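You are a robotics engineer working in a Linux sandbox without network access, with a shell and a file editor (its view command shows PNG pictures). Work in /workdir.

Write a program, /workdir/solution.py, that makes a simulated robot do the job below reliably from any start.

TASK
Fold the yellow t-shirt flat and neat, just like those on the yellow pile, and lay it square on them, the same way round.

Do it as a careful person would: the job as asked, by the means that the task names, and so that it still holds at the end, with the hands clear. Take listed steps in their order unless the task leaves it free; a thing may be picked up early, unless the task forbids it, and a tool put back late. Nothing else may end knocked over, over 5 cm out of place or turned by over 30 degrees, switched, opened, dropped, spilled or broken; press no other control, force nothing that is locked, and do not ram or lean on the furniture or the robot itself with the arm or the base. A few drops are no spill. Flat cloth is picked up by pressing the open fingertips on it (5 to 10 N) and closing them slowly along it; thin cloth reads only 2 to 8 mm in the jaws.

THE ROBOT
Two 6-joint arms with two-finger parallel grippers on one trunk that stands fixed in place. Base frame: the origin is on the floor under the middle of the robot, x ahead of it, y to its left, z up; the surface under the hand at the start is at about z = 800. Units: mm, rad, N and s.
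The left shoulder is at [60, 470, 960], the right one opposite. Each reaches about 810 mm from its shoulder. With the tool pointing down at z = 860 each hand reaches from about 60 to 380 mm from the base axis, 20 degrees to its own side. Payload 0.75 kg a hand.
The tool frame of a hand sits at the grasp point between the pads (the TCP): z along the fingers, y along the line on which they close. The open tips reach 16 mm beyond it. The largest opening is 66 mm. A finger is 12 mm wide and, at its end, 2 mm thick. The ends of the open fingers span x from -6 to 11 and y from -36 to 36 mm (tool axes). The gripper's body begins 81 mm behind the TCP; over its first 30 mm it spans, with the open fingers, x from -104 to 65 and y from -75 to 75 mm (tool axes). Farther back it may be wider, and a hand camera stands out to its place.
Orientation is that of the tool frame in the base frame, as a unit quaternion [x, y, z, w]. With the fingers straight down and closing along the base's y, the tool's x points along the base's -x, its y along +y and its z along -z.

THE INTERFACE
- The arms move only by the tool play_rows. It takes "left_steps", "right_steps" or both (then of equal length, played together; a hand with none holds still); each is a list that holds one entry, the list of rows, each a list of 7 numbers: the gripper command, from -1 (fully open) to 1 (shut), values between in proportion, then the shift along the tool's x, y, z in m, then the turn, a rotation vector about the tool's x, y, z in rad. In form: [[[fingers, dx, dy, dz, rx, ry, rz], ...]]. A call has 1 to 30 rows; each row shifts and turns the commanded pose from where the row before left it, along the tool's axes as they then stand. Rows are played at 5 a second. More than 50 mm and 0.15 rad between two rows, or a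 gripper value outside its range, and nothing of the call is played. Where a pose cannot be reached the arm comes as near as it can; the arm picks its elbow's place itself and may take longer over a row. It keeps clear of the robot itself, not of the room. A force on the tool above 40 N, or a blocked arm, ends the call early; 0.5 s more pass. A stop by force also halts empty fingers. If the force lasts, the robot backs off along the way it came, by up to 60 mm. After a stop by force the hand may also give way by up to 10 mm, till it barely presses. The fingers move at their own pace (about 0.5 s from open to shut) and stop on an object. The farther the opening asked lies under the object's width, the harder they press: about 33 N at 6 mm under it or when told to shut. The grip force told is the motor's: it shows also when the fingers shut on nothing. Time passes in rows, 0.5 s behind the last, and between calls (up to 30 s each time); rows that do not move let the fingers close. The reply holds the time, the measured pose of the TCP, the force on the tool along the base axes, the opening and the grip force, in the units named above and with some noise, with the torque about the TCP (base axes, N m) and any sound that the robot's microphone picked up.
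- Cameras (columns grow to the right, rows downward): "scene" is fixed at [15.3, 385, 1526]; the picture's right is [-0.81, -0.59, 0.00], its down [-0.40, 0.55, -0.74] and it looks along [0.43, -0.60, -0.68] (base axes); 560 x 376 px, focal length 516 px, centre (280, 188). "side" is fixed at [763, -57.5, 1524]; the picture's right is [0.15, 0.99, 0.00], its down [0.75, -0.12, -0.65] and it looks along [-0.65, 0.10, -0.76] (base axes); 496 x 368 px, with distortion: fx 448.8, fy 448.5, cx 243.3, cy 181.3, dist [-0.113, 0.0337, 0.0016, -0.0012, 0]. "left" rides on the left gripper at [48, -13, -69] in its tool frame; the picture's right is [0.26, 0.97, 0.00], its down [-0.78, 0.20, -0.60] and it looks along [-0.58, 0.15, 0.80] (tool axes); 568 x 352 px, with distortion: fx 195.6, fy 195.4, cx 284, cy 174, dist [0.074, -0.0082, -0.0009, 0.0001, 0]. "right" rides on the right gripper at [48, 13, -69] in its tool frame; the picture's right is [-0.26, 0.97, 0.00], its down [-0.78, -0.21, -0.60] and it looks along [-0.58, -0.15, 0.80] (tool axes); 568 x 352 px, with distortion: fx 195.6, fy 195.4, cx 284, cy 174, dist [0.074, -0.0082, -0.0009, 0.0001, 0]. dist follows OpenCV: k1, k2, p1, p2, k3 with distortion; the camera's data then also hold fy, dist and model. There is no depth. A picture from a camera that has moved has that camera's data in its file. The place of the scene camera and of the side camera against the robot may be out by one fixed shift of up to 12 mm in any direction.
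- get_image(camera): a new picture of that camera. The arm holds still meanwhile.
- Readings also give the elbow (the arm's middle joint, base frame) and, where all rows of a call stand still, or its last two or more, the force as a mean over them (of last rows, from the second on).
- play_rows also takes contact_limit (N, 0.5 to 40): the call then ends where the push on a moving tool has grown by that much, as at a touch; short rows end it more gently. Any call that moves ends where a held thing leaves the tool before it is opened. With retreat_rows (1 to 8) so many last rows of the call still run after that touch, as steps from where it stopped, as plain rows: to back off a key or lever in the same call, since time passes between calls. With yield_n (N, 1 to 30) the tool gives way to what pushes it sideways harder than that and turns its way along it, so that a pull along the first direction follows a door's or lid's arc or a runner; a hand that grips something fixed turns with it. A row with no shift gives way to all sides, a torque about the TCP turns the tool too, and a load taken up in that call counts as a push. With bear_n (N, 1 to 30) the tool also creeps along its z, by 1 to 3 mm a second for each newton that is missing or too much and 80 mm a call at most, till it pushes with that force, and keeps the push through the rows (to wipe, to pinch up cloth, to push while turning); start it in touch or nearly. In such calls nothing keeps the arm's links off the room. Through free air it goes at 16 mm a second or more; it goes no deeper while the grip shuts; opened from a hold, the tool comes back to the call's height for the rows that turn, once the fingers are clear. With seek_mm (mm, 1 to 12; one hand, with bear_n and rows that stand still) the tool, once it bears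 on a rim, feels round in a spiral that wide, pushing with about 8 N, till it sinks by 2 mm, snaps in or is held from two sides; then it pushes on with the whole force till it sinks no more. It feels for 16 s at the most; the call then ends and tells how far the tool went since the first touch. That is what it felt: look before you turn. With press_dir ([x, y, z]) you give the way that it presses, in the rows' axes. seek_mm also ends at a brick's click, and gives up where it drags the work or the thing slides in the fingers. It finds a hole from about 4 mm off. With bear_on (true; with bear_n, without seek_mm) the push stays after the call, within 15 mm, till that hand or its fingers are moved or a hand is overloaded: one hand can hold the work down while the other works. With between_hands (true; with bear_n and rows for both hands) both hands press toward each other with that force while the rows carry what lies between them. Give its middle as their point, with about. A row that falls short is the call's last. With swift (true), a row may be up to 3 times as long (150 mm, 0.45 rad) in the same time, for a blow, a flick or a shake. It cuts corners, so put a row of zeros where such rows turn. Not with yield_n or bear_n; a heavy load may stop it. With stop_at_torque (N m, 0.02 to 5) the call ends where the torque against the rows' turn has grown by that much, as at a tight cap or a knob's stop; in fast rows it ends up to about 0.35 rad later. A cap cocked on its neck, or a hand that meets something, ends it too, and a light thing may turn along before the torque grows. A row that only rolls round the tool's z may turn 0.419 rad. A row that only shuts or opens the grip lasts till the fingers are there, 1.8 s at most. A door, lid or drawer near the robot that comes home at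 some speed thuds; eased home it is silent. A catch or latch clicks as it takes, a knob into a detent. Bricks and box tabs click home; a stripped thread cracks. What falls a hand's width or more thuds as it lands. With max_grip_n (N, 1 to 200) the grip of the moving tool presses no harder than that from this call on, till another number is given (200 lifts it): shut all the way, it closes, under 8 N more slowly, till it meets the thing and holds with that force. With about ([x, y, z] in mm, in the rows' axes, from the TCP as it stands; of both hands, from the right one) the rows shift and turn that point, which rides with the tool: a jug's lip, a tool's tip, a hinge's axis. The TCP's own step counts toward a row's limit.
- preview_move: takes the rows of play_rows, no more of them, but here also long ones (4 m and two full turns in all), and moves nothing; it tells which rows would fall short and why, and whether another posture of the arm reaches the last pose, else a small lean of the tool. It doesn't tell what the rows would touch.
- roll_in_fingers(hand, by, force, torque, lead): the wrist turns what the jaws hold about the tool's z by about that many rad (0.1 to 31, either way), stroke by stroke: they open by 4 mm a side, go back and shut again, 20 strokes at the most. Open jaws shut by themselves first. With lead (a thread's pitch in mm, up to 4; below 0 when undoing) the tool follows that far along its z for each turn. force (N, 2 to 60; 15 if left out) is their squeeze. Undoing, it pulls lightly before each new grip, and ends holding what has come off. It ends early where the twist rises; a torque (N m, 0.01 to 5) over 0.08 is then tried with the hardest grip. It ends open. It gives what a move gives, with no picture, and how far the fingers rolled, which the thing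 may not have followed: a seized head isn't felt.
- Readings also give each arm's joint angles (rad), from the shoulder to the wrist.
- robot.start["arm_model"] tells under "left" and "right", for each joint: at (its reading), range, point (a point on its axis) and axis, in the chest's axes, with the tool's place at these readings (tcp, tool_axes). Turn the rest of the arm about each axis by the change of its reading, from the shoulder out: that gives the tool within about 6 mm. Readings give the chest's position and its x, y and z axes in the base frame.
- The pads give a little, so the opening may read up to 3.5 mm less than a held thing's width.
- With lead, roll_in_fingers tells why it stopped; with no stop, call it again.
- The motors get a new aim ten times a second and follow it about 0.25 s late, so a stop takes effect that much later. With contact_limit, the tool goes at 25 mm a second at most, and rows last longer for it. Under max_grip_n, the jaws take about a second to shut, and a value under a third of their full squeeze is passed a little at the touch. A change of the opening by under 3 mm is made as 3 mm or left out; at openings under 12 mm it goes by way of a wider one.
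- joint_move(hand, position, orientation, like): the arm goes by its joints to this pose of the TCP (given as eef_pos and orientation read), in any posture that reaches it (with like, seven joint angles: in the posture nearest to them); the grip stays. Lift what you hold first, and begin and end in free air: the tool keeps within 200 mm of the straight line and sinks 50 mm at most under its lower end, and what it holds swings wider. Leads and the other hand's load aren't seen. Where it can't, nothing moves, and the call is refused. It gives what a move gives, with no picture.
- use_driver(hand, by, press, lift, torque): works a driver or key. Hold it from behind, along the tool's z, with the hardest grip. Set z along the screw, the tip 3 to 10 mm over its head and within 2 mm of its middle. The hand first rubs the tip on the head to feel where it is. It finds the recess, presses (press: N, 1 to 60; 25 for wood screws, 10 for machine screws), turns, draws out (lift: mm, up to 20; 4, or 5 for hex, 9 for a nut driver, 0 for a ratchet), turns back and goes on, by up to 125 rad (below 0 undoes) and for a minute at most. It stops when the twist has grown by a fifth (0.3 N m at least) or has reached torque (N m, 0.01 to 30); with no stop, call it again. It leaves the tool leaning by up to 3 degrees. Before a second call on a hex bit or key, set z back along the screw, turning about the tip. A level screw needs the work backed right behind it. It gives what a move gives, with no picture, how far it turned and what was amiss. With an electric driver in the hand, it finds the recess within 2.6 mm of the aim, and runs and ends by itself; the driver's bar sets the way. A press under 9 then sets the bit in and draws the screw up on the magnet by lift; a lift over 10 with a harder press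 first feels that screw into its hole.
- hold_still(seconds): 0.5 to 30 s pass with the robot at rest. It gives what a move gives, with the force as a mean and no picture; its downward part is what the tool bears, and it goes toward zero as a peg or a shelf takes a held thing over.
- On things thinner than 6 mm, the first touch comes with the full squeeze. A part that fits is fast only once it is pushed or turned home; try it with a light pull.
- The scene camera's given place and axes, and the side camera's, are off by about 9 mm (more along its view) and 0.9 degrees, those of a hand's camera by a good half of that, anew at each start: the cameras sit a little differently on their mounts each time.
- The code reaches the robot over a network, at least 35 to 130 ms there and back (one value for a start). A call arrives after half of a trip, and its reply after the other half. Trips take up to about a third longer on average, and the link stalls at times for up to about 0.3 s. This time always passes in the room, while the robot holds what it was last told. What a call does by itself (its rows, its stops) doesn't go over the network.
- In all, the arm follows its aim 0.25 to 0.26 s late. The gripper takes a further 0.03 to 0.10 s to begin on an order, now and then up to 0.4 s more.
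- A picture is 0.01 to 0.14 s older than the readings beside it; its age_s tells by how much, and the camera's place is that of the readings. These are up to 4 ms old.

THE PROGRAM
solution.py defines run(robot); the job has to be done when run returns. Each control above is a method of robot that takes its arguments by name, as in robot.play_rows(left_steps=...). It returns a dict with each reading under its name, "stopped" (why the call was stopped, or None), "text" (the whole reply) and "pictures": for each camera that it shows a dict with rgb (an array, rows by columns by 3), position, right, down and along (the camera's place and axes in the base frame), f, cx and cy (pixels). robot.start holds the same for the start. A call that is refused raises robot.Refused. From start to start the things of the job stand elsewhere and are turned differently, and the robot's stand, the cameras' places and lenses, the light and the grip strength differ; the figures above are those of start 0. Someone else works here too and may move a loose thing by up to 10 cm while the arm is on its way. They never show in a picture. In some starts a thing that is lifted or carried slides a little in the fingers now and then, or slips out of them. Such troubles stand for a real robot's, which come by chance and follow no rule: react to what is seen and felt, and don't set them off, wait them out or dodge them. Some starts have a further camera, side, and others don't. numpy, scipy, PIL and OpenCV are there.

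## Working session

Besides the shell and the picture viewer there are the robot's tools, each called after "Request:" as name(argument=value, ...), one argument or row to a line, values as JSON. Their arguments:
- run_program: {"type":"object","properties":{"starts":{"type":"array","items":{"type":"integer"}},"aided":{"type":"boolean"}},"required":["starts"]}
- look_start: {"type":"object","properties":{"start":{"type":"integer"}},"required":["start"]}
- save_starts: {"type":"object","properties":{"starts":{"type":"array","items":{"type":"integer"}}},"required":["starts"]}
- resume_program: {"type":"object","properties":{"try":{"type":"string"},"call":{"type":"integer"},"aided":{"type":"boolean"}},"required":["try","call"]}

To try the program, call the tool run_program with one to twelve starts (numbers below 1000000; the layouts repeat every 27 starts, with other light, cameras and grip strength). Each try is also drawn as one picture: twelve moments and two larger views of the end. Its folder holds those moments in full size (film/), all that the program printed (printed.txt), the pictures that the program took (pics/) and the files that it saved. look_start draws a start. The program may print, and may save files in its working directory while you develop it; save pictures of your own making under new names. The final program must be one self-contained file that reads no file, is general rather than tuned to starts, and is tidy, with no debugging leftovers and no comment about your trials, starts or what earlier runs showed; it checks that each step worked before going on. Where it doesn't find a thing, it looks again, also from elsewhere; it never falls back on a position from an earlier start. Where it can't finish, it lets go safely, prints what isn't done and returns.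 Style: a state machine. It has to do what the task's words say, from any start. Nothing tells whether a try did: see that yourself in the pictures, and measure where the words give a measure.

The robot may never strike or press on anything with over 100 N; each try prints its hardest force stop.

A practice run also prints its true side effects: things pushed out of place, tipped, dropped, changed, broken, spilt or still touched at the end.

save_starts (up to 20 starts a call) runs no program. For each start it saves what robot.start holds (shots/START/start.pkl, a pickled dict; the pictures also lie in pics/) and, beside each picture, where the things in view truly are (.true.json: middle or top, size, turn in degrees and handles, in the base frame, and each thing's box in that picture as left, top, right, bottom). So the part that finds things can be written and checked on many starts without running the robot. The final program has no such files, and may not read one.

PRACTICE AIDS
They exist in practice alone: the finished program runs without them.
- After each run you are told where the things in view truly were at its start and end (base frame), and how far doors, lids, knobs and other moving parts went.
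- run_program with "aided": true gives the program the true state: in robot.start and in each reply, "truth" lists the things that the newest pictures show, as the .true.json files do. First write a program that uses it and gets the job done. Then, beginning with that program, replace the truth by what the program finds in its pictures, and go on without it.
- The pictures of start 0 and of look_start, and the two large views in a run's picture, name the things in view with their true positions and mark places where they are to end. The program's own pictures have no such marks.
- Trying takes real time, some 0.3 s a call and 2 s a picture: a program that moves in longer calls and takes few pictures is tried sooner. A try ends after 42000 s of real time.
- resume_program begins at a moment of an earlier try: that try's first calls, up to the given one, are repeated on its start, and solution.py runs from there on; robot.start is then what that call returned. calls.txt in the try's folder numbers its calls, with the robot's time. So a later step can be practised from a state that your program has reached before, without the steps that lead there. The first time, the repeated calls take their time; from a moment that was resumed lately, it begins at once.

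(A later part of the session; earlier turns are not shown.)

View /workdir/view/a.png

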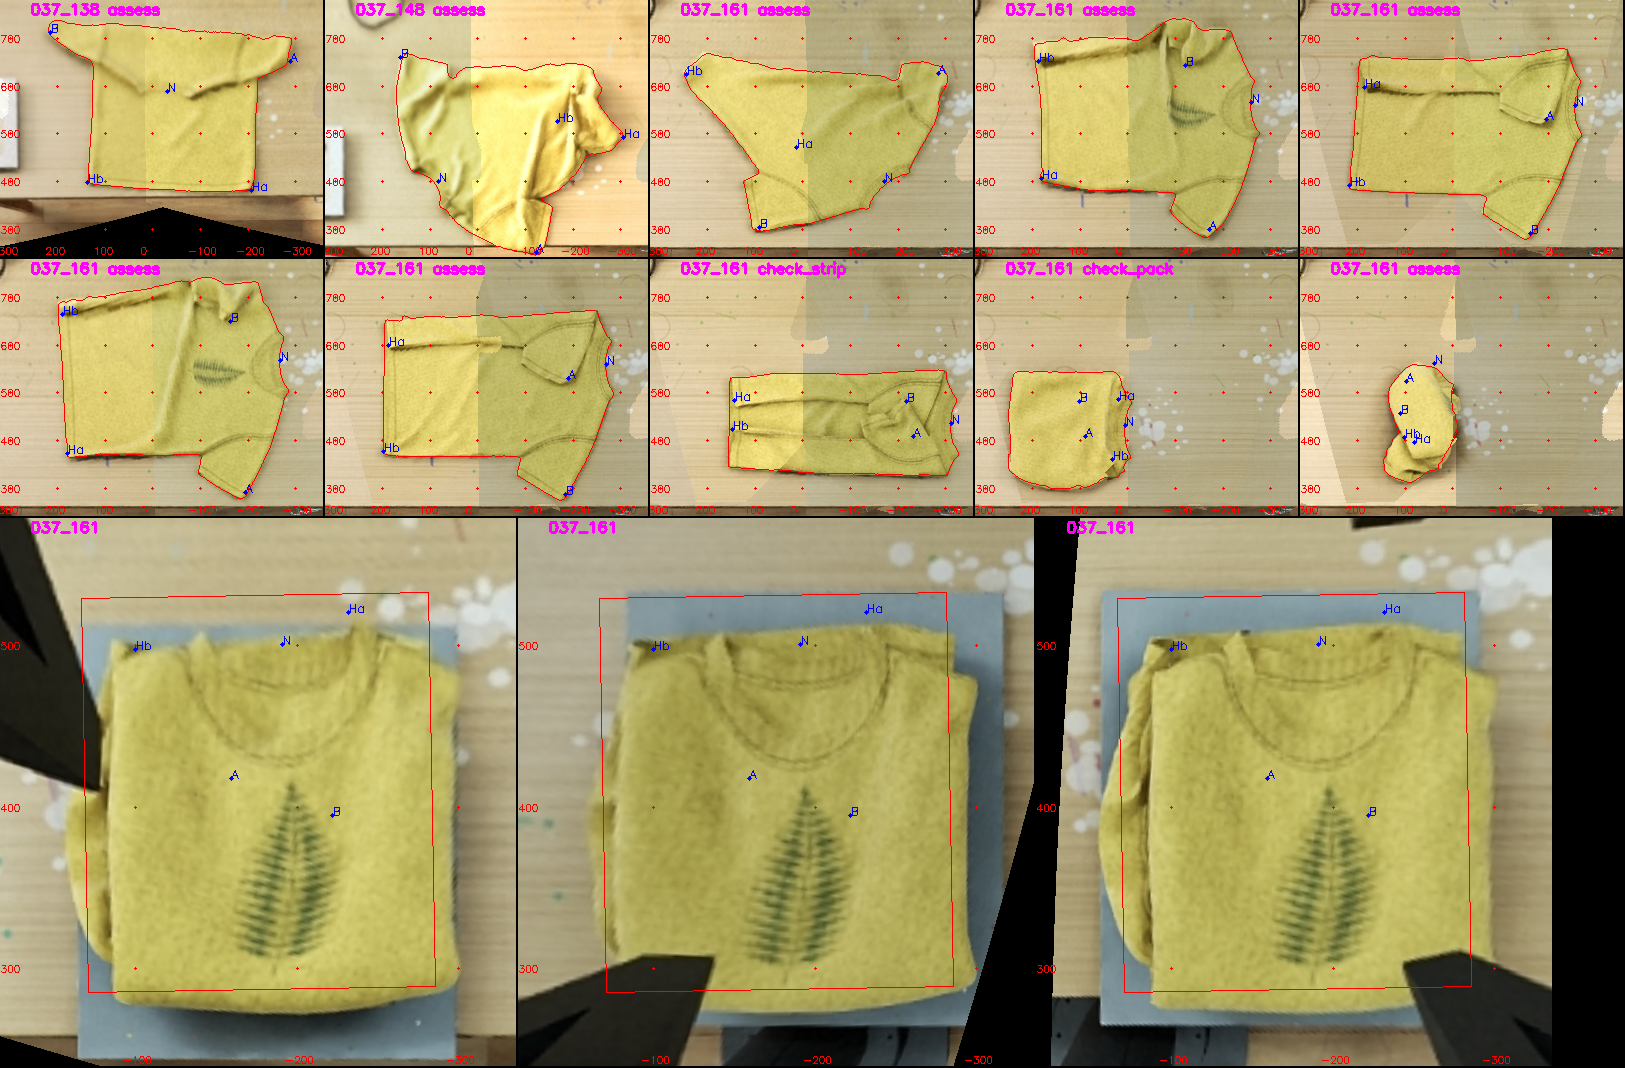

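```bash
cd /workdir; wc -l src/*.py; cat src/e_job.py
```

```text
  127 src/a_geom.py
  139 src/b_view.py
  287 src/c_sight.py
  497 src/d_arms.py
  630 src/e_job.py
 1680 total


# ---------------------------------------------------------------- the job

FOLDED_WIDTH, FOLDED_LENGTH = 215.0, 244.0
FLAP = (BODY_WIDTH - FOLDED_WIDTH) / 2
PILE_TOP = TABLE + 50
HEAP_AREA = 70000.0
ALL_LAYERS = 4.1
TIME_LIMIT, MOST_TROUBLES = 850.0, 16

# Where the hands hold a side, in its own axes.
CORNER_HOLD, CUFF_HOLD = np.array([20.0, -26.0]), CUFF_TOP - (7.0, 29.0)
# Trailing a shirt that hangs by one end: how far the hand is to its own side, how high, and how it leans.
TRAIL = ((0, 575, 80), (90, 520, 65), (230, 400, 40), (360, 275, 15))
# Laying a shirt that hangs by one side; first the hem's hand, then the cuff's.
# Lifting it and lowering it before the bench: how far the hands are beyond the bench's edge, and how high.
HOIST = (((130, 290), (150, 300)), ((40, 500), (40, 525)))
LOWER = (((-45, 480), (-45, 515)), ((-45, 150), (-45, 205)))
# Drawing it over the edge, then dropping that side or folding it in: how far the hands are beyond the fold, and how high.
DRAW = (((-280, 135), (-270, 200)), ((-50, 140), (25, 215)))
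DROP = (((0, 75), (45, 140)), ((18, 32), (55, 90)))
TUCK = (((-2, 70), (38, 128)), ((3, 42), (5, 112)), ((-11, 35), (-55, 85)), ((-27, 26), (-102, 30)))
# Laying the folded shirt: the hands' distance from its fold and their height, as shares of its length, and how far it is over.
LAY = ((0.02, 0.97, 0.55), (0.28, 0.8, 0.66), (0.58, 0.55, 0.8), (0.82, 0.33, 0.93), (0.97, 0.18, 1.0))


def farthest_left(x):
    """How far to the left the right hand can hold cloth up."""
    return SHOULDER['right'][1] + np.sqrt(765.0 ** 2 - (x - SHOULDER['right'][0]) ** 2)


def skew_of(along):
    """How far a shirt is turned from lying across the bench with its collar to the right."""
    return wrap(heading(along) + 90)


def tip_grasp(patch, tip):
    way = patch.pointing(tip)
    return Grasp(tip - way * 32, way)


class Job:
    """The state machine: each state is a method that returns the next one's name, or raises Trouble."""

    def __init__(self, robot):
        self.arms = Arms(robot)
        self.edge = None
        self.shirt = self.box = self.side = self.end = self.grasps = None
        self.board = self.home = self.pile = None
        self.holder, self.holds_end, self.hang = 'right', True, 1.0
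        self.face_up = self.tucked = self.fetched = self.stacked = False
        self.lays = self.crossings = self.troubles = 0
        self.failed, self.missed = None, []

    def run(self):
        state = 'calibrate'
        while state != 'done':
            state = self.step(state)

    def step(self, state):
        if state != 'give_up' and not self.stacked and self.arms.reading['time_s'] > TIME_LIMIT:
            return 'give_up'
        try:
            return getattr(self, state)()
        except Trouble as trouble:
            print(f'{state}: {trouble}')
            self.arms.forget_queue()
            self.failed, self.troubles = state, self.troubles + 1
            return 'recover' if self.troubles < MOST_TROUBLES else 'give_up'

    # ------------------------------------------------------------ looking

    def survey(self, thorough=False, height=TABLE + 4):
        """Looks at the work area, from a second place too where the shirt's outline is hidden."""
        views = []
        for stand in (mirrored(self.edge - 10, 135, 1165, 0, 3), mirrored(self.edge + 110, 200, 1115, -90, 5)):
            views += self.arms.views(stand)
            patches = self.shirt_patches(views)
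            if patches and patches[0].hidden < 0.01 and not thorough:
                break
        return self.find_shirt(views, height)

    def circle(self, hand, place, z, count=3):
        """Views of a place from up to three sides."""
        side = SIDE[hand]
        stands = ((-110.0, 0.0, 0.0), (10.0, 75.0, -90.0), (10.0, -35.0, 80.0))[:count]
        return [self.arms.views({hand: placed(hand, min(place[0] + dx, 560.0), place[1] + side * dy, z, side * yaw)})[0]
                for dx, dy, yaw in stands]

    def shirt_patches(self, views, height=TABLE + 4):
        """The cloth on the bench, leaving out the pile and what it hides."""
        pile = Box(self.board.point(0.0, -60.0), self.board.along, BOARD_LENGTH + 80, BOARD_WIDTH + 90)
        return Sight(views, Grid(self.edge - 40, self.edge + 540, -520, 460, 2.0), height).patches(outside=pile)

    def find_shirt(self, views, height=TABLE + 4):
        patches = self.shirt_patches(views, height)
        if not patches:
            raise Trouble('the shirt is not in view')
        self.shirt = patches[0]
        return self.shirt

    def locate_board(self, near):
        """Finds the board from above a place; where it does not show there, from more sides and farther up."""
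        self.arms.to({'left': placed('left', self.edge + 20, 440, 1100)}, FAST)
        for height, count in ((1150.0, 1), (1170.0, 3), (1260.0, 3)):
            board, match = find_board(self.circle('right', near, height, count), self.grid_round(near))
            if match > 0.35:
                self.board = board
                return
        raise Trouble('the board with the pile is not in view')

    def grid_round(self, place):
        return Grid(self.edge - 140, 850, place[1] - 330, place[1] + 330, 2.0)

    def find_pile(self, top=PILE_TOP - 6):
        """The outline of what lies on the board."""
        self.arms.to({'left': placed('left', self.edge + 20, 440, 1100)}, FAST)
        near = self.board.centre
        patches = Sight(self.circle('right', near, 1150.0), self.grid_round(near), top).patches()
        if not patches:
            raise Trouble('the pile is not in view')
        return min(patches, key=lambda patch: np.linalg.norm(patch.centre - near))

    # ------------------------------------------------------------ spreading the shirt

    def calibrate(self):
        """Looks over the bench from many sides: this tells the arms' offsets, the bench's edge, the pile and the shirt."""
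        stands = [(310, 135, 1165, 0, 10), (420, 200, 1090, -90, 0), (420, 200, 1190, -165, 30),
                  (460, 160, 1000, -30, 0), (400, 240, 1060, 50, 0), (380, 560, 1090, 0, 0)]
        aside = 25 * (self.troubles % 3)
        views = [view for x, y, z, *turned in stands for view in self.arms.views(mirrored(x, y + aside, z + aside, *turned))]
        self.arms.calibration = Calibration()
        if self.arms.calibration.solve(views) < 300:
            raise Trouble('the pictures of the bench do not agree')
        self.board, match = find_board(views, Grid(250, 850, -900, -250, 2.0))
        if match < 0.35:
            raise Trouble('the pile is not in view')
        self.edge = find_edge(views[:8])
        self.find_shirt(views)
        return 'pick_up'

    def handle(self):
        """Which hand picks the crumpled shirt up, and where: by an end if one is known, else by the flap that sticks out most."""
        shirt = self.shirt
        flaps = [(end, way) for end, way, _ in shirt.flaps()] + [(shirt.tip(way), way) for way in (-LEFT, -AHEAD, LEFT)]
        if self.end is not None:
            flaps.sort(key=lambda flap: np.linalg.norm(flap[0] - self.end) > 70)
        for end, way in flaps:
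            grasp = Grasp(end - way * 40, way, span=60.0)
            fresh = all(np.linalg.norm(end - missed) > 40 for missed in self.missed)
            for hand in ('right', 'left'):
                if fresh and grasp.spot[0] > self.edge + 10 and pinch_options(hand, grasp):
                    self.missed.append(end)
                    self.holds_end |= self.end is not None and np.linalg.norm(end - self.end) <= 70
                    return hand, grasp
        self.missed = []
        raise Trouble('no part of the shirt is within reach')

    def pick_up(self):
        """Pinches the shirt with one hand; a heap gets a look from near by first."""
        arms = self.arms
        if self.shirt.area < HEAP_AREA:
            looker = 'right' if self.shirt.centre[1] < 60 else 'left'
            arms.to(self.aside(OTHER[looker]), FAST)
            self.find_shirt(self.circle(looker, self.shirt.centre, 1070.0))
        self.holder, grasp = self.handle()
        arms.to(self.aside(OTHER[self.holder]), FAST)
        pinch(arms, {self.holder: grasp}, hover=60.0)
        arms.shift([self.holder], rise=150.0, speed=FAST)
        self.turn_flap(grasp)
        self.missed, self.end, self.hang = [], None, 1.0
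        return 'trail'

    def aside(self, hand):
        return {hand: placed(hand, self.edge + 60, SIDE[hand] * 330, 1100)}

    def turn_flap(self, grasp):
        """Raises the holding hand over the middle of the bench, turned so that the end it holds points ahead and outward."""
        hand, x = self.holder, self.edge + 150
        yaw = comfortable(hand, (x, SIDE[hand] * 120), self.arms.goal[hand].yaw + SIDE[hand] * 40 - heading(grasp.way))
        self.arms.to({hand: placed(hand, x, SIDE[hand] * 60, 1180, yaw, 30, SHUT)}, FAST)

    def trail(self):
        """Lets the shirt hang from one hand and trails its lowest tip out on the bench."""
        arms, hand, x = self.arms, self.holder, self.edge + 150
        yaw = comfortable(hand, (x, SIDE[hand] * 120), arms.goal[hand].yaw)
        poses = [{hand: placed(hand, x, SIDE[hand] * (aside * self.hang - 30), TABLE + height * self.hang, yaw, lean * self.hang, SHUT)}
                 for aside, height, lean in TRAIL]
        arms.to(self.aside(OTHER[hand]), FAST).to(poses[0], FAST).wait(2).play()
        check_hold(arms, [hand])
        for pose in poses[1:]:
            arms.to(pose, STEADY + 80)
        self.lays = self.crossings = 0
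        return 'take_tail'

    def take_tail(self):
        """Pinches the trailing tip, which is one of the shirt's ends, with the other hand."""
        arms, holder, hand = self.arms, self.holder, OTHER[self.holder]
        views = self.circle(hand, (self.edge + 150, SIDE[hand] * 40), 1060.0, 2)
        check_hold(arms, [holder])
        tail = self.find_shirt(views)
        tip = tail.tip(LEFT * SIDE[hand])
        grasp = tip_grasp(tail, tip)
        if self.hang > 0.6 and (SIDE[hand] * tip[1] < -130 or not pinch_options(hand, grasp)):
            self.hang *= 0.72
            return 'trail'
        pinch(arms, {hand: grasp})
        check_hold(arms, HANDS)
        arms.shift([hand], rise=60.0)
        if self.holds_end:
            self.holds_end = False
            return 'spread'
        arms.to({holder: arms.goal[holder].at((self.edge + 150, SIDE[holder] * 240), 1060.0)}).wait()
        arms.shift([holder], grip=OPEN).wait(2).shift([holder], LEFT * SIDE[holder] * 80, 60.0)
        self.holder, self.holds_end, self.hang = hand, True, 1.0
        self.turn_flap(grasp)
        return 'trail'

    def spread(self):
        """Draws the shirt taut between the hands and lays it away from the robot, easing off so that it does not snap back."""
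        arms = self.arms
        board = max(self.board.point(ahead, BOARD_WIDTH / 2)[1] for ahead in (0.0, BOARD_LENGTH / 2))
        middle = np.clip(board + 325, -25.0, 0.0)

        def hold(ahead, height, half, slant=0.0):
            return {hand: placed(hand, self.edge + ahead + SIDE[hand] * slant, middle + SIDE[hand] * half, TABLE + height, 0, 10, SHUT)
                    for hand in HANDS}

        arms.to(hold(130, 310, 205), FAST)
        for half in np.arange(232.0, 290.0, 14.0):
            arms.to(hold(90, 390, half), FAST).wait(2).play()
            check_hold(arms, HANDS)
            pull = (arms.force('right')[1] - arms.force('left')[1]) / 2
            if pull > 6.5:
                break
        half -= 4 * np.clip(pull - 4.0, 0.0, 6.0)
        nearer = 0.3 * max(self.edge - 270, 0.0)
        for ahead, height, slack in ((-35, 365, 0), (90, 255, 0), (245, 160, 4), (355, 32, 16)):
            arms.to(hold(ahead - nearer, height, half - slack, 18.0), STEADY + 60)
        let_go(arms, {hand: LEFT * SIDE[hand] for hand in HANDS}).play()
        return 'assess'

    def within_grasp(self, grasps):
        return all(grasp.spot[0] > self.edge + 8 and pinch_options(hand, grasp) for hand, grasp in grasps.items())

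    def sides_seen(self):
        """The sides that show in the outline: whole ones, those beside the hem, and those of which only a near sleeve shows."""
        shirt = self.shirt
        whole = [side for side in find_sides(shirt, SIDE_LINE, ARMPIT) if side.misfit < 8]
        hem = find_sides(shirt, HEM_LINE, (180.0, 0.0))[0]
        sleeves = [side for side in find_sides(shirt, SLEEVE_LINE, COLLAR_END, SHOULDER_SLANT)
                   if side.misfit < 8 and np.ptp(shirt.outline[:, 1]) > 420 and side.place(CUFF_TOP)[0] < shirt.centre[0] - 80
                   and abs(wrap(heading(side.along) + (140 if side.is_right else -140))) < 20]
        return whole, [hem, hem.opposite()] if hem.misfit < 9 else [], sleeves

    def crosswise(self, by_hem, sleeves):
        """Two ends to spread the shirt by, where it lies with its hem near or with its collar to the left."""
        for side in by_hem:
            if side.is_right and 45 < skew_of(side.along) < 135:
                yield {'left': self.side_grasps(side.opposite())['left'], 'right': self.side_grasps(side)['right']}
        for side in sleeves:
            if not side.is_right:
                yield {'left': tip_grasp(self.shirt, self.shirt.tip(direction(60))), 'right': self.side_grasps(side)['right']}

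    def assess(self):
        """Looks how the shirt lies and picks the step that brings it on."""
        shirt = self.survey(thorough=self.tucked)
        tucked, self.tucked = self.tucked, False
        whole, by_hem, sleeves = self.sides_seen()
        self.grasps = next(filter(self.within_grasp, self.crosswise(by_hem, sleeves)), None)
        if self.grasps and self.crossings < 3:
            return 'cross'
        sides = whole + by_hem + sleeves
        handy = [side for side in sides if -100 < skew_of(side.along) < 120 and self.within_grasp(self.side_grasps(side))]
        if handy:
            self.side = handy[0]
            self.face_up = shirt.print_near(self.side.place(PRINT), 55)[1] > 0.034
            LOG('   side', len(whole), len(by_hem), len(sleeves), np.round([self.side.misfit, skew_of(self.side.along), 1000 * shirt.print_near(self.side.place(PRINT), 55)[1]], 1))
            if tucked and not self.face_up and self.lies_smooth():
                return 'fold_near'
            if self.lays < 6 + self.face_up:
                return 'lay_flat'
        self.end = min((side.place(CUFF_TOP) for side in sides), key=lambda cuff: cuff[0] + cuff[1],
                       default=shirt.tip(-AHEAD) if shirt.area > HEAP_AREA else None)
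        return 'pick_up'

    def cross(self):
        """Takes the shirt by two ends that lie across from each other: hanging so, it shakes its collar out."""
        self.crossings += 1
        pinch(self.arms, self.grasps)
< truncated lines 299-372 >
... little farther at the hem."""
        arms, fold = self.arms, self.far_fold()
        widths = {'left': FOLDED_WIDTH - 19, 'right': np.clip(2 * self.neck_inset(fold)[0], FOLDED_WIDTH, FOLDED_WIDTH + 5)}
        spots = {hand: fold.local(spot) for hand, spot in pinch(arms, self.side_grasps(self.side)).items()}
        far = 540 + 0.6 * max(self.edge - 270, 0.0)
        hem = farthest_left(far - 186) - 106
        drawn = {hand: Pose(far + spots[hand][1], hem + spots['left'][0] - spots[hand][0], TABLE + 25 + 20 * (hand == 'right'),
                            arms.goal[hand].yaw - skew_of(fold.along), grip=SHUT) for hand in HANDS}
        arms.shift(HANDS, rise=32.0)
        arms.to(drawn, STEADY - 60).wait().play()
        check_hold(arms, HANDS)
        flap = {hand: -spots[hand][1] - widths[hand] for hand in HANDS}
        line = {hand: arms.actual(hand).x + flap[hand] for hand in HANDS}
        for share, height, lean in ((-0.5, 0.6, 0), (0.1, 0.75, -10), (0.65, 0.48, -25), (1.0, 0.0, -30)):
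            arms.to({hand: drawn[hand]._replace(x=line[hand] + share * flap[hand], z=TABLE + 27 + height * flap[hand], lean_x=lean,
                                                yaw=folded_over(drawn[hand], AHEAD) if share > 0 else drawn[hand].yaw)
                     for hand in HANDS}, STEADY, 2)
        arms.wait().play()
        check_hold(arms, HANDS)
        release_flap(arms, AHEAD).play()
        return 'check_strip'

    def is_square(self, length, slack, height):
        """Whether the shirt lies across the bench and fills a rectangle of this length and of the pile's width."""
        box = self.box = self.survey(True, height).box(-LEFT)
        LOG('   square', box.centre, np.round([skew_of(box.along), box.length, box.width, 100 * self.shirt.area / box.length / box.width], 1))
        return (abs(box.length - length) < slack and abs(box.width - FOLDED_WIDTH - 5) < 24
                and self.shirt.area > 0.85 * box.length * box.width and abs(skew_of(box.along)) < 20)

    def check_strip(self):
        return 'fold_half' if self.is_square(BODY_LENGTH, 30, TABLE + 7) else 'assess'

    def corner(self, way, across, inset):
        """The point of an end of the strip or pack that lies so far inside one of its sides."""
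        side = self.shirt.end(across, self.box.centre + way * (self.box.length / 2 - 40))
        return self.shirt.end(way, side - across * inset)

    def fold_half(self):
        """Lifts the hem by its corners, which draws the strip to the left, and lays it on the shoulders."""
        arms, way, far = self.arms, -self.box.along, left_of(self.box.along)
        spots = pinch(arms, {'left': Grasp(self.corner(way, far, 22.0) - way * 18, way, 0, 45.0, (0, 0), (6.0, 12.0), 6.0),
                             'right': Grasp(self.corner(way, -far, 22.0) - way * 19, way, 0, 45.0, (20, 40), meet=6.0)})
        middle, line = (spots['left'] + spots['right']) / 2, spots['left'] - spots['right']
        xs = {hand: middle[0] + SIDE[hand] * (np.linalg.norm(line) + 3) / 2 for hand in HANDS}
        held = {hand: arms.goal[hand]._replace(yaw=arms.goal[hand].yaw - heading(line)) for hand in HANDS}
        top = farthest_left(xs['right'])
        breadth = sum(self.shoulders(self.shirt, middle[0], across)[1] for across in (AHEAD, -AHEAD))

        def hold(y, height, share, lag=0.0, ahead=0.0):
            poses = {hand: pose.at((xs[hand] + ahead, y), TABLE + height, yaw=pose.yaw + share * (folded_over(pose, LEFT) - pose.yaw))
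                     for hand, pose in held.items()}
            forward, upward = direction(180 * share)
            return {**poses, 'left': poses['left'].moved(-LEFT * lag * forward, -lag * upward)}

        arms.shift(HANDS, rise=40.0)
        arms.to(hold((middle[1] + top) / 2, 170, 0.3)).to(hold(top, 315, 0.5)).wait().play()
        check_hold(arms, HANDS)
        for back, height, share in ((4, 260, 0.5), (70, 190, 0.6), (130, 135, 0.8)):
            arms.to(hold(top - back, height, share, 16.0), STEADY - 40)
        arms.wait().play()
        check_hold(arms, HANDS)
        collar, side = self.shoulders(self.look_under_hem(middle[0], top - 252), middle[0], AHEAD)
        ahead = side - breadth / 2 + 4
        ahead = np.clip(ahead, -40.0, 40.0) if abs(ahead) < 60 else 0.0
        LOG('   collar', collar, 'expected', top - 252, 'side', side, 'ahead', ahead)
        arms.to(hold(collar + 86, 88, 0.9, 12.0, ahead), SLOW + 40).to(hold(collar + 52, 52, 1.0, 4.0, ahead), SLOW).wait().play()
        check_hold(arms, HANDS)
        release_flap(arms, -LEFT).play()
        return 'check_pack'

    def look_under_hem(self, x, y):
        """The collar's end of the strip, seen past the hem that the hands hold."""
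        patches = Sight([self.arms.view(hand) for hand in HANDS], Grid(x - 160, x + 190, y - 80, y + 100, 2.0), TABLE + 7).patches(1500.0)
        if not patches:
            raise Trouble('the shoulders are not in view')
        return patches[0]

    @staticmethod
    def shoulders(patch, x, across):
        """The y of the collar's tips, and how far from an x the shoulder behind them reaches along a direction."""
        collar = patch.outline[:, 1].min()
        return collar, np.median(patch.profile(across, (x, collar), np.arange(32.0, 60.0, 4.0) * across[0]))

    def check_pack(self):
        if self.is_square(FOLDED_LENGTH + 10, 24, TABLE + 13):
            return 'fetch_pile'
        return 'clear_pile' if self.fetched else 'assess'

    # ------------------------------------------------------------ stacking

    def slide_board(self, goal, slack, leftmost=-60.0):
        """Pushes the board, looking after each push, until it lies at a goal (x, y, heading)."""
        for _ in range(8):
            push = plan_push(self.board, np.array(goal), slack, self.edge, leftmost)
            LOG('   board', self.board.centre, round(heading(self.board.along)), 'goal', np.array(goal), 'push', push and np.array(push[3:]), push and push.board())
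            if push is None:
                return
            push_board(self.arms, push, self.edge)
            self.locate_board(push.board()[:2])
        raise Trouble('the board with the pile does not go to its place')

    def slide_home(self):
        self.slide_board((*self.home.centre, heading(self.home.along)), (28.0, 28.0, 17.0))
        self.fetched = False

    def fetch_pile(self):
        """Slides the board with the pile to where both hands reach it."""
        self.locate_board(self.board.centre)
        if not self.fetched:
            self.home, self.fetched = self.board, True
        collar = self.shirt.outline[:, 1].min()
        y = collar - 40 - BOARD_WIDTH / 2
        x = np.clip(395 + 1.5 * (y + 205), self.edge + 50, max(self.edge + 50, 395))
        self.slide_board((x, y, 0.0), (20.0, 13.0, 10.0), collar - 25)
        self.pile = self.find_pile().box(self.board.along)
        return 'stack'

    def take_corner(self, hand, spot, askew):
        """Pinches a corner of the pack's open end, turned so far toward its side; once lifted, it has to be as thick as all layers."""
        arms, way = self.arms, direction(heading(self.box.along) - SIDE[hand] * askew)
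        spot = pinch(arms, {hand: Grasp(spot, way, 0, 64.0, (0, 20 * (hand == 'right')), (8.0, 21.0), -7.0)})[hand]
        arms.to({hand: arms.goal[hand].at(arms.goal[hand].place, TABLE + 32)}, SLOW).wait().play()
        if arms.opening(hand) < ALL_LAYERS:
            raise Trouble(f'the {hand} hand holds only the upper layers')
        return spot

    def stack(self):
        """Lifts the folded shirt by the corners of its open end and lays it on the pile, face up.

        A pinch pushes the lower layers in a little, so the left hand draws them taut before the right one takes hold.
        """
        arms, pack, pile, far = self.arms, self.box, self.pile, left_of(self.box.along)
        spots = {'left': self.corner(pack.along, -far, 40.0) - pack.along * 46, 'right': self.corner(pack.along, far, 38.0) - pack.along * 43}
        askew = {'left': np.interp(spots['left'][0] - self.edge, (40.0, 63.0), (30.0, 60.0)), 'right': 0.0}
        spots['left'] = self.take_corner('left', spots['left'], askew['left']) - far * askew['left'] / 4.4
        arms.to({'left': arms.goal['left'].at(spots['left'], TABLE + 26).leaning(far * 40 + pack.along * 13)}).play()
        spots['right'] = self.take_corner('right', spots['right'], askew['right'])
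        middle, half = (spots['left'] + spots['right']) / 2, (spots['right'] - spots['left']) @ far / 2 + 2
        hangs = {hand: pack.length / 2 + pack.local(spots[hand])[0] + 8 for hand in HANDS}
        hangs['left'] += (60 - askew['left']) / 3
        fold = pile.point(-FOLDED_LENGTH / 2 - 5, -pack.local(middle)[1] - 3)
        twist = wrap(heading(pile.along) - heading(-pack.along))

        def hold(place, z, turned, flipped, ahead=0.0, height=0.0):
            along, poses = direction(heading(-pack.along) + twist * turned), {}
            for hand in HANDS:
                inward = -SIDE[hand] * left_of(along)
                lean = inward * (12 + 0.6 * askew[hand]) + along * 60 * (0.5 - flipped)
                yaw = heading(along) - 90 + SIDE[hand] * askew[hand] * (2 * flipped - 1)
                poses[hand] = Pose(*(place - inward * half + along * ahead * hangs[hand]), z + height * hangs[hand], yaw, *lean, SHUT)
            return poses

        arms.to(hold(middle - pack.along * 45, TABLE, 0.1, 0.3, height=0.8))
        arms.to(hold(middle - pack.along * 45, PILE_TOP + 50, 0.3, 0.5, height=1.0))
        arms.to(hold(fold, PILE_TOP + 35, 1.0, 0.5, height=1.0), STEADY - 60).wait(2).play()
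        check_hold(arms, HANDS)
        for ahead, height, flipped in LAY:
            arms.to(hold(fold, PILE_TOP, 1.0, flipped, ahead, height), SLOW + 20)
        arms.wait().play()
        check_hold(arms, HANDS)
        away = {hand: -unit(arms.goal[hand].lean) for hand in HANDS}
        arms.to({hand: arms.goal[hand].moved(away[hand] * 8, grip=28.0) for hand in HANDS}).wait()
        arms.to({hand: arms.goal[hand].moved(away[hand] * 50, 16.0) for hand in HANDS}, SLOW)
        arms.to({hand: arms.goal[hand].moved(away[hand] * 15, 70.0) for hand in HANDS}).play()
        return 'inspect'

    def inspect(self):
        """Checks that the shirt shows its print and that nothing of it sticks out over the pile's edges."""
        stack = self.find_pile(PILE_TOP + 10)
        over = self.pile.beyond(stack.outline).max()
        spot, ink = stack.print_near(self.pile.point(-30.0), 70)
        LOG('   inspect', round(over), self.pile.local(spot), round(ink, 3), self.pile, stack.box(self.pile.along))
        self.stacked = over < 30 and ink > 0.025
        return 'put_back' if self.stacked else 'clear_pile'

    def put_back(self):
        """Slides the board to where it stood."""
        self.locate_board(self.board.centre)
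        self.slide_home()
        if not self.stacked:
            return 'assess'
        print('The shirt lies folded on the pile.')
        return 'done'

    # ------------------------------------------------------------ when something went wrong

    def beside_pile(self):
        """Whether the shirt lies on the bench, clear of the board."""
        patches = self.shirt_patches(self.arms.views(mirrored(self.edge - 10, 135, 1165, 0, 3)))
        return bool(patches) and patches[0].area > 25000 and self.board.beyond(patches[0].outline).min() > 5

    def clear_pile(self):
        """Takes the shirt off the pile and the board, so that it can be folded anew."""
        stack = self.find_pile(PILE_TOP)
        if self.beside_pile():
            return 'put_back'
        beyond = self.board.beyond(stack.outline)
        end = stack.outline[np.argmax(beyond)]
        grasp = tip_grasp(stack, end)
        if beyond.max() < 80 or end[0] < self.edge or not pinch_options('right', grasp):
            grasp = Grasp(stack.centre, LEFT, span=OPEN, meet=OPEN / 2, floor=PILE_TOP + 8)
        self.arms.to({'left': placed('left', self.edge + 20, 440, 1100)}, FAST)
        pinch(self.arms, {'right': grasp})
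        self.arms.shift(['right'], rise=120.0).play()
        self.set_down(self.free_hands())
        return 'put_back'

    def free_hands(self):
        """Opens the hands and takes them aside, but for one that holds the shirt up; returns that one."""
        arms = self.arms
        raised = [hand for hand in HANDS if arms.goal[hand].grip == SHUT and arms.opening(hand) >= HELD
                  and arms.actual(hand).z > TABLE + 70]
        carrier = raised[-1] if raised else None
        empty = [hand for hand in HANDS if hand != carrier]
        arms.to({hand: arms.goal[hand].moved(rise=6.0, grip=max(arms.goal[hand].grip, 45.0)) for hand in empty}).wait(2)
        arms.to({hand: arms.goal[hand].moved(rise=max(1010 - arms.goal[hand].z, 0.0)) for hand in empty})
        arms.to({hand: placed(hand, 330, SIDE[hand] * 420, 1130) for hand in empty}, FAST)
        if carrier:
            arms.to({carrier: arms.goal[carrier].moved(rise=max(1250 - arms.goal[carrier].z, 0.0))}, FAST)
        arms.play()
        return carrier

    def set_down(self, carrier):
        """Lays the shirt that a hand holds up in the work area and lets it go."""
        if carrier:
            x, y = 0.7 * self.edge + 245, 90.0 if self.fetched else 0.0
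            yaw = comfortable(carrier, (x, y), self.arms.goal[carrier].yaw)
            self.arms.to({carrier: placed(carrier, x, y, 1320, yaw, 70, SHUT)}).wait(2)
            self.arms.to({carrier: placed(carrier, x, y - 20, TABLE + 110, yaw, 30, SHUT)})
            let_go(self.arms, {carrier: -outward(carrier, (x, y))}).play()

    def recover(self):
        """Frees the hands and goes on from what is to be seen."""
        carrier = self.free_hands()
        self.tucked = False
        if carrier and not self.fetched and self.failed not in ('trail', 'take_tail'):
            self.holder, self.holds_end, self.hang = carrier, True, 1.0
            return 'trail'
        self.set_down(carrier)
        if self.shirt is None:
            return 'calibrate'
        if not self.fetched:
            return 'assess'
        self.locate_board(self.board.centre)
        if self.stacked:
            return 'put_back'
        return 'check_pack' if self.beside_pile() else 'clear_pile'

    def give_up(self):
        """Lets go, puts the board back if it can, and tells what is left undone."""
        try:
            self.set_down(self.free_hands())
            if self.fetched:
                self.locate_board(self.board.centre)
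                self.slide_home()
        except Trouble as trouble:
            print(f'give_up: {trouble}')
        if not self.stacked:
            print('Not done: the shirt does not lie folded on the pile.')
        if self.fetched:
            print('Not done: the board with the pile is not back in its place.')
        return 'done'


def run(robot):
    Job(robot).run()
```

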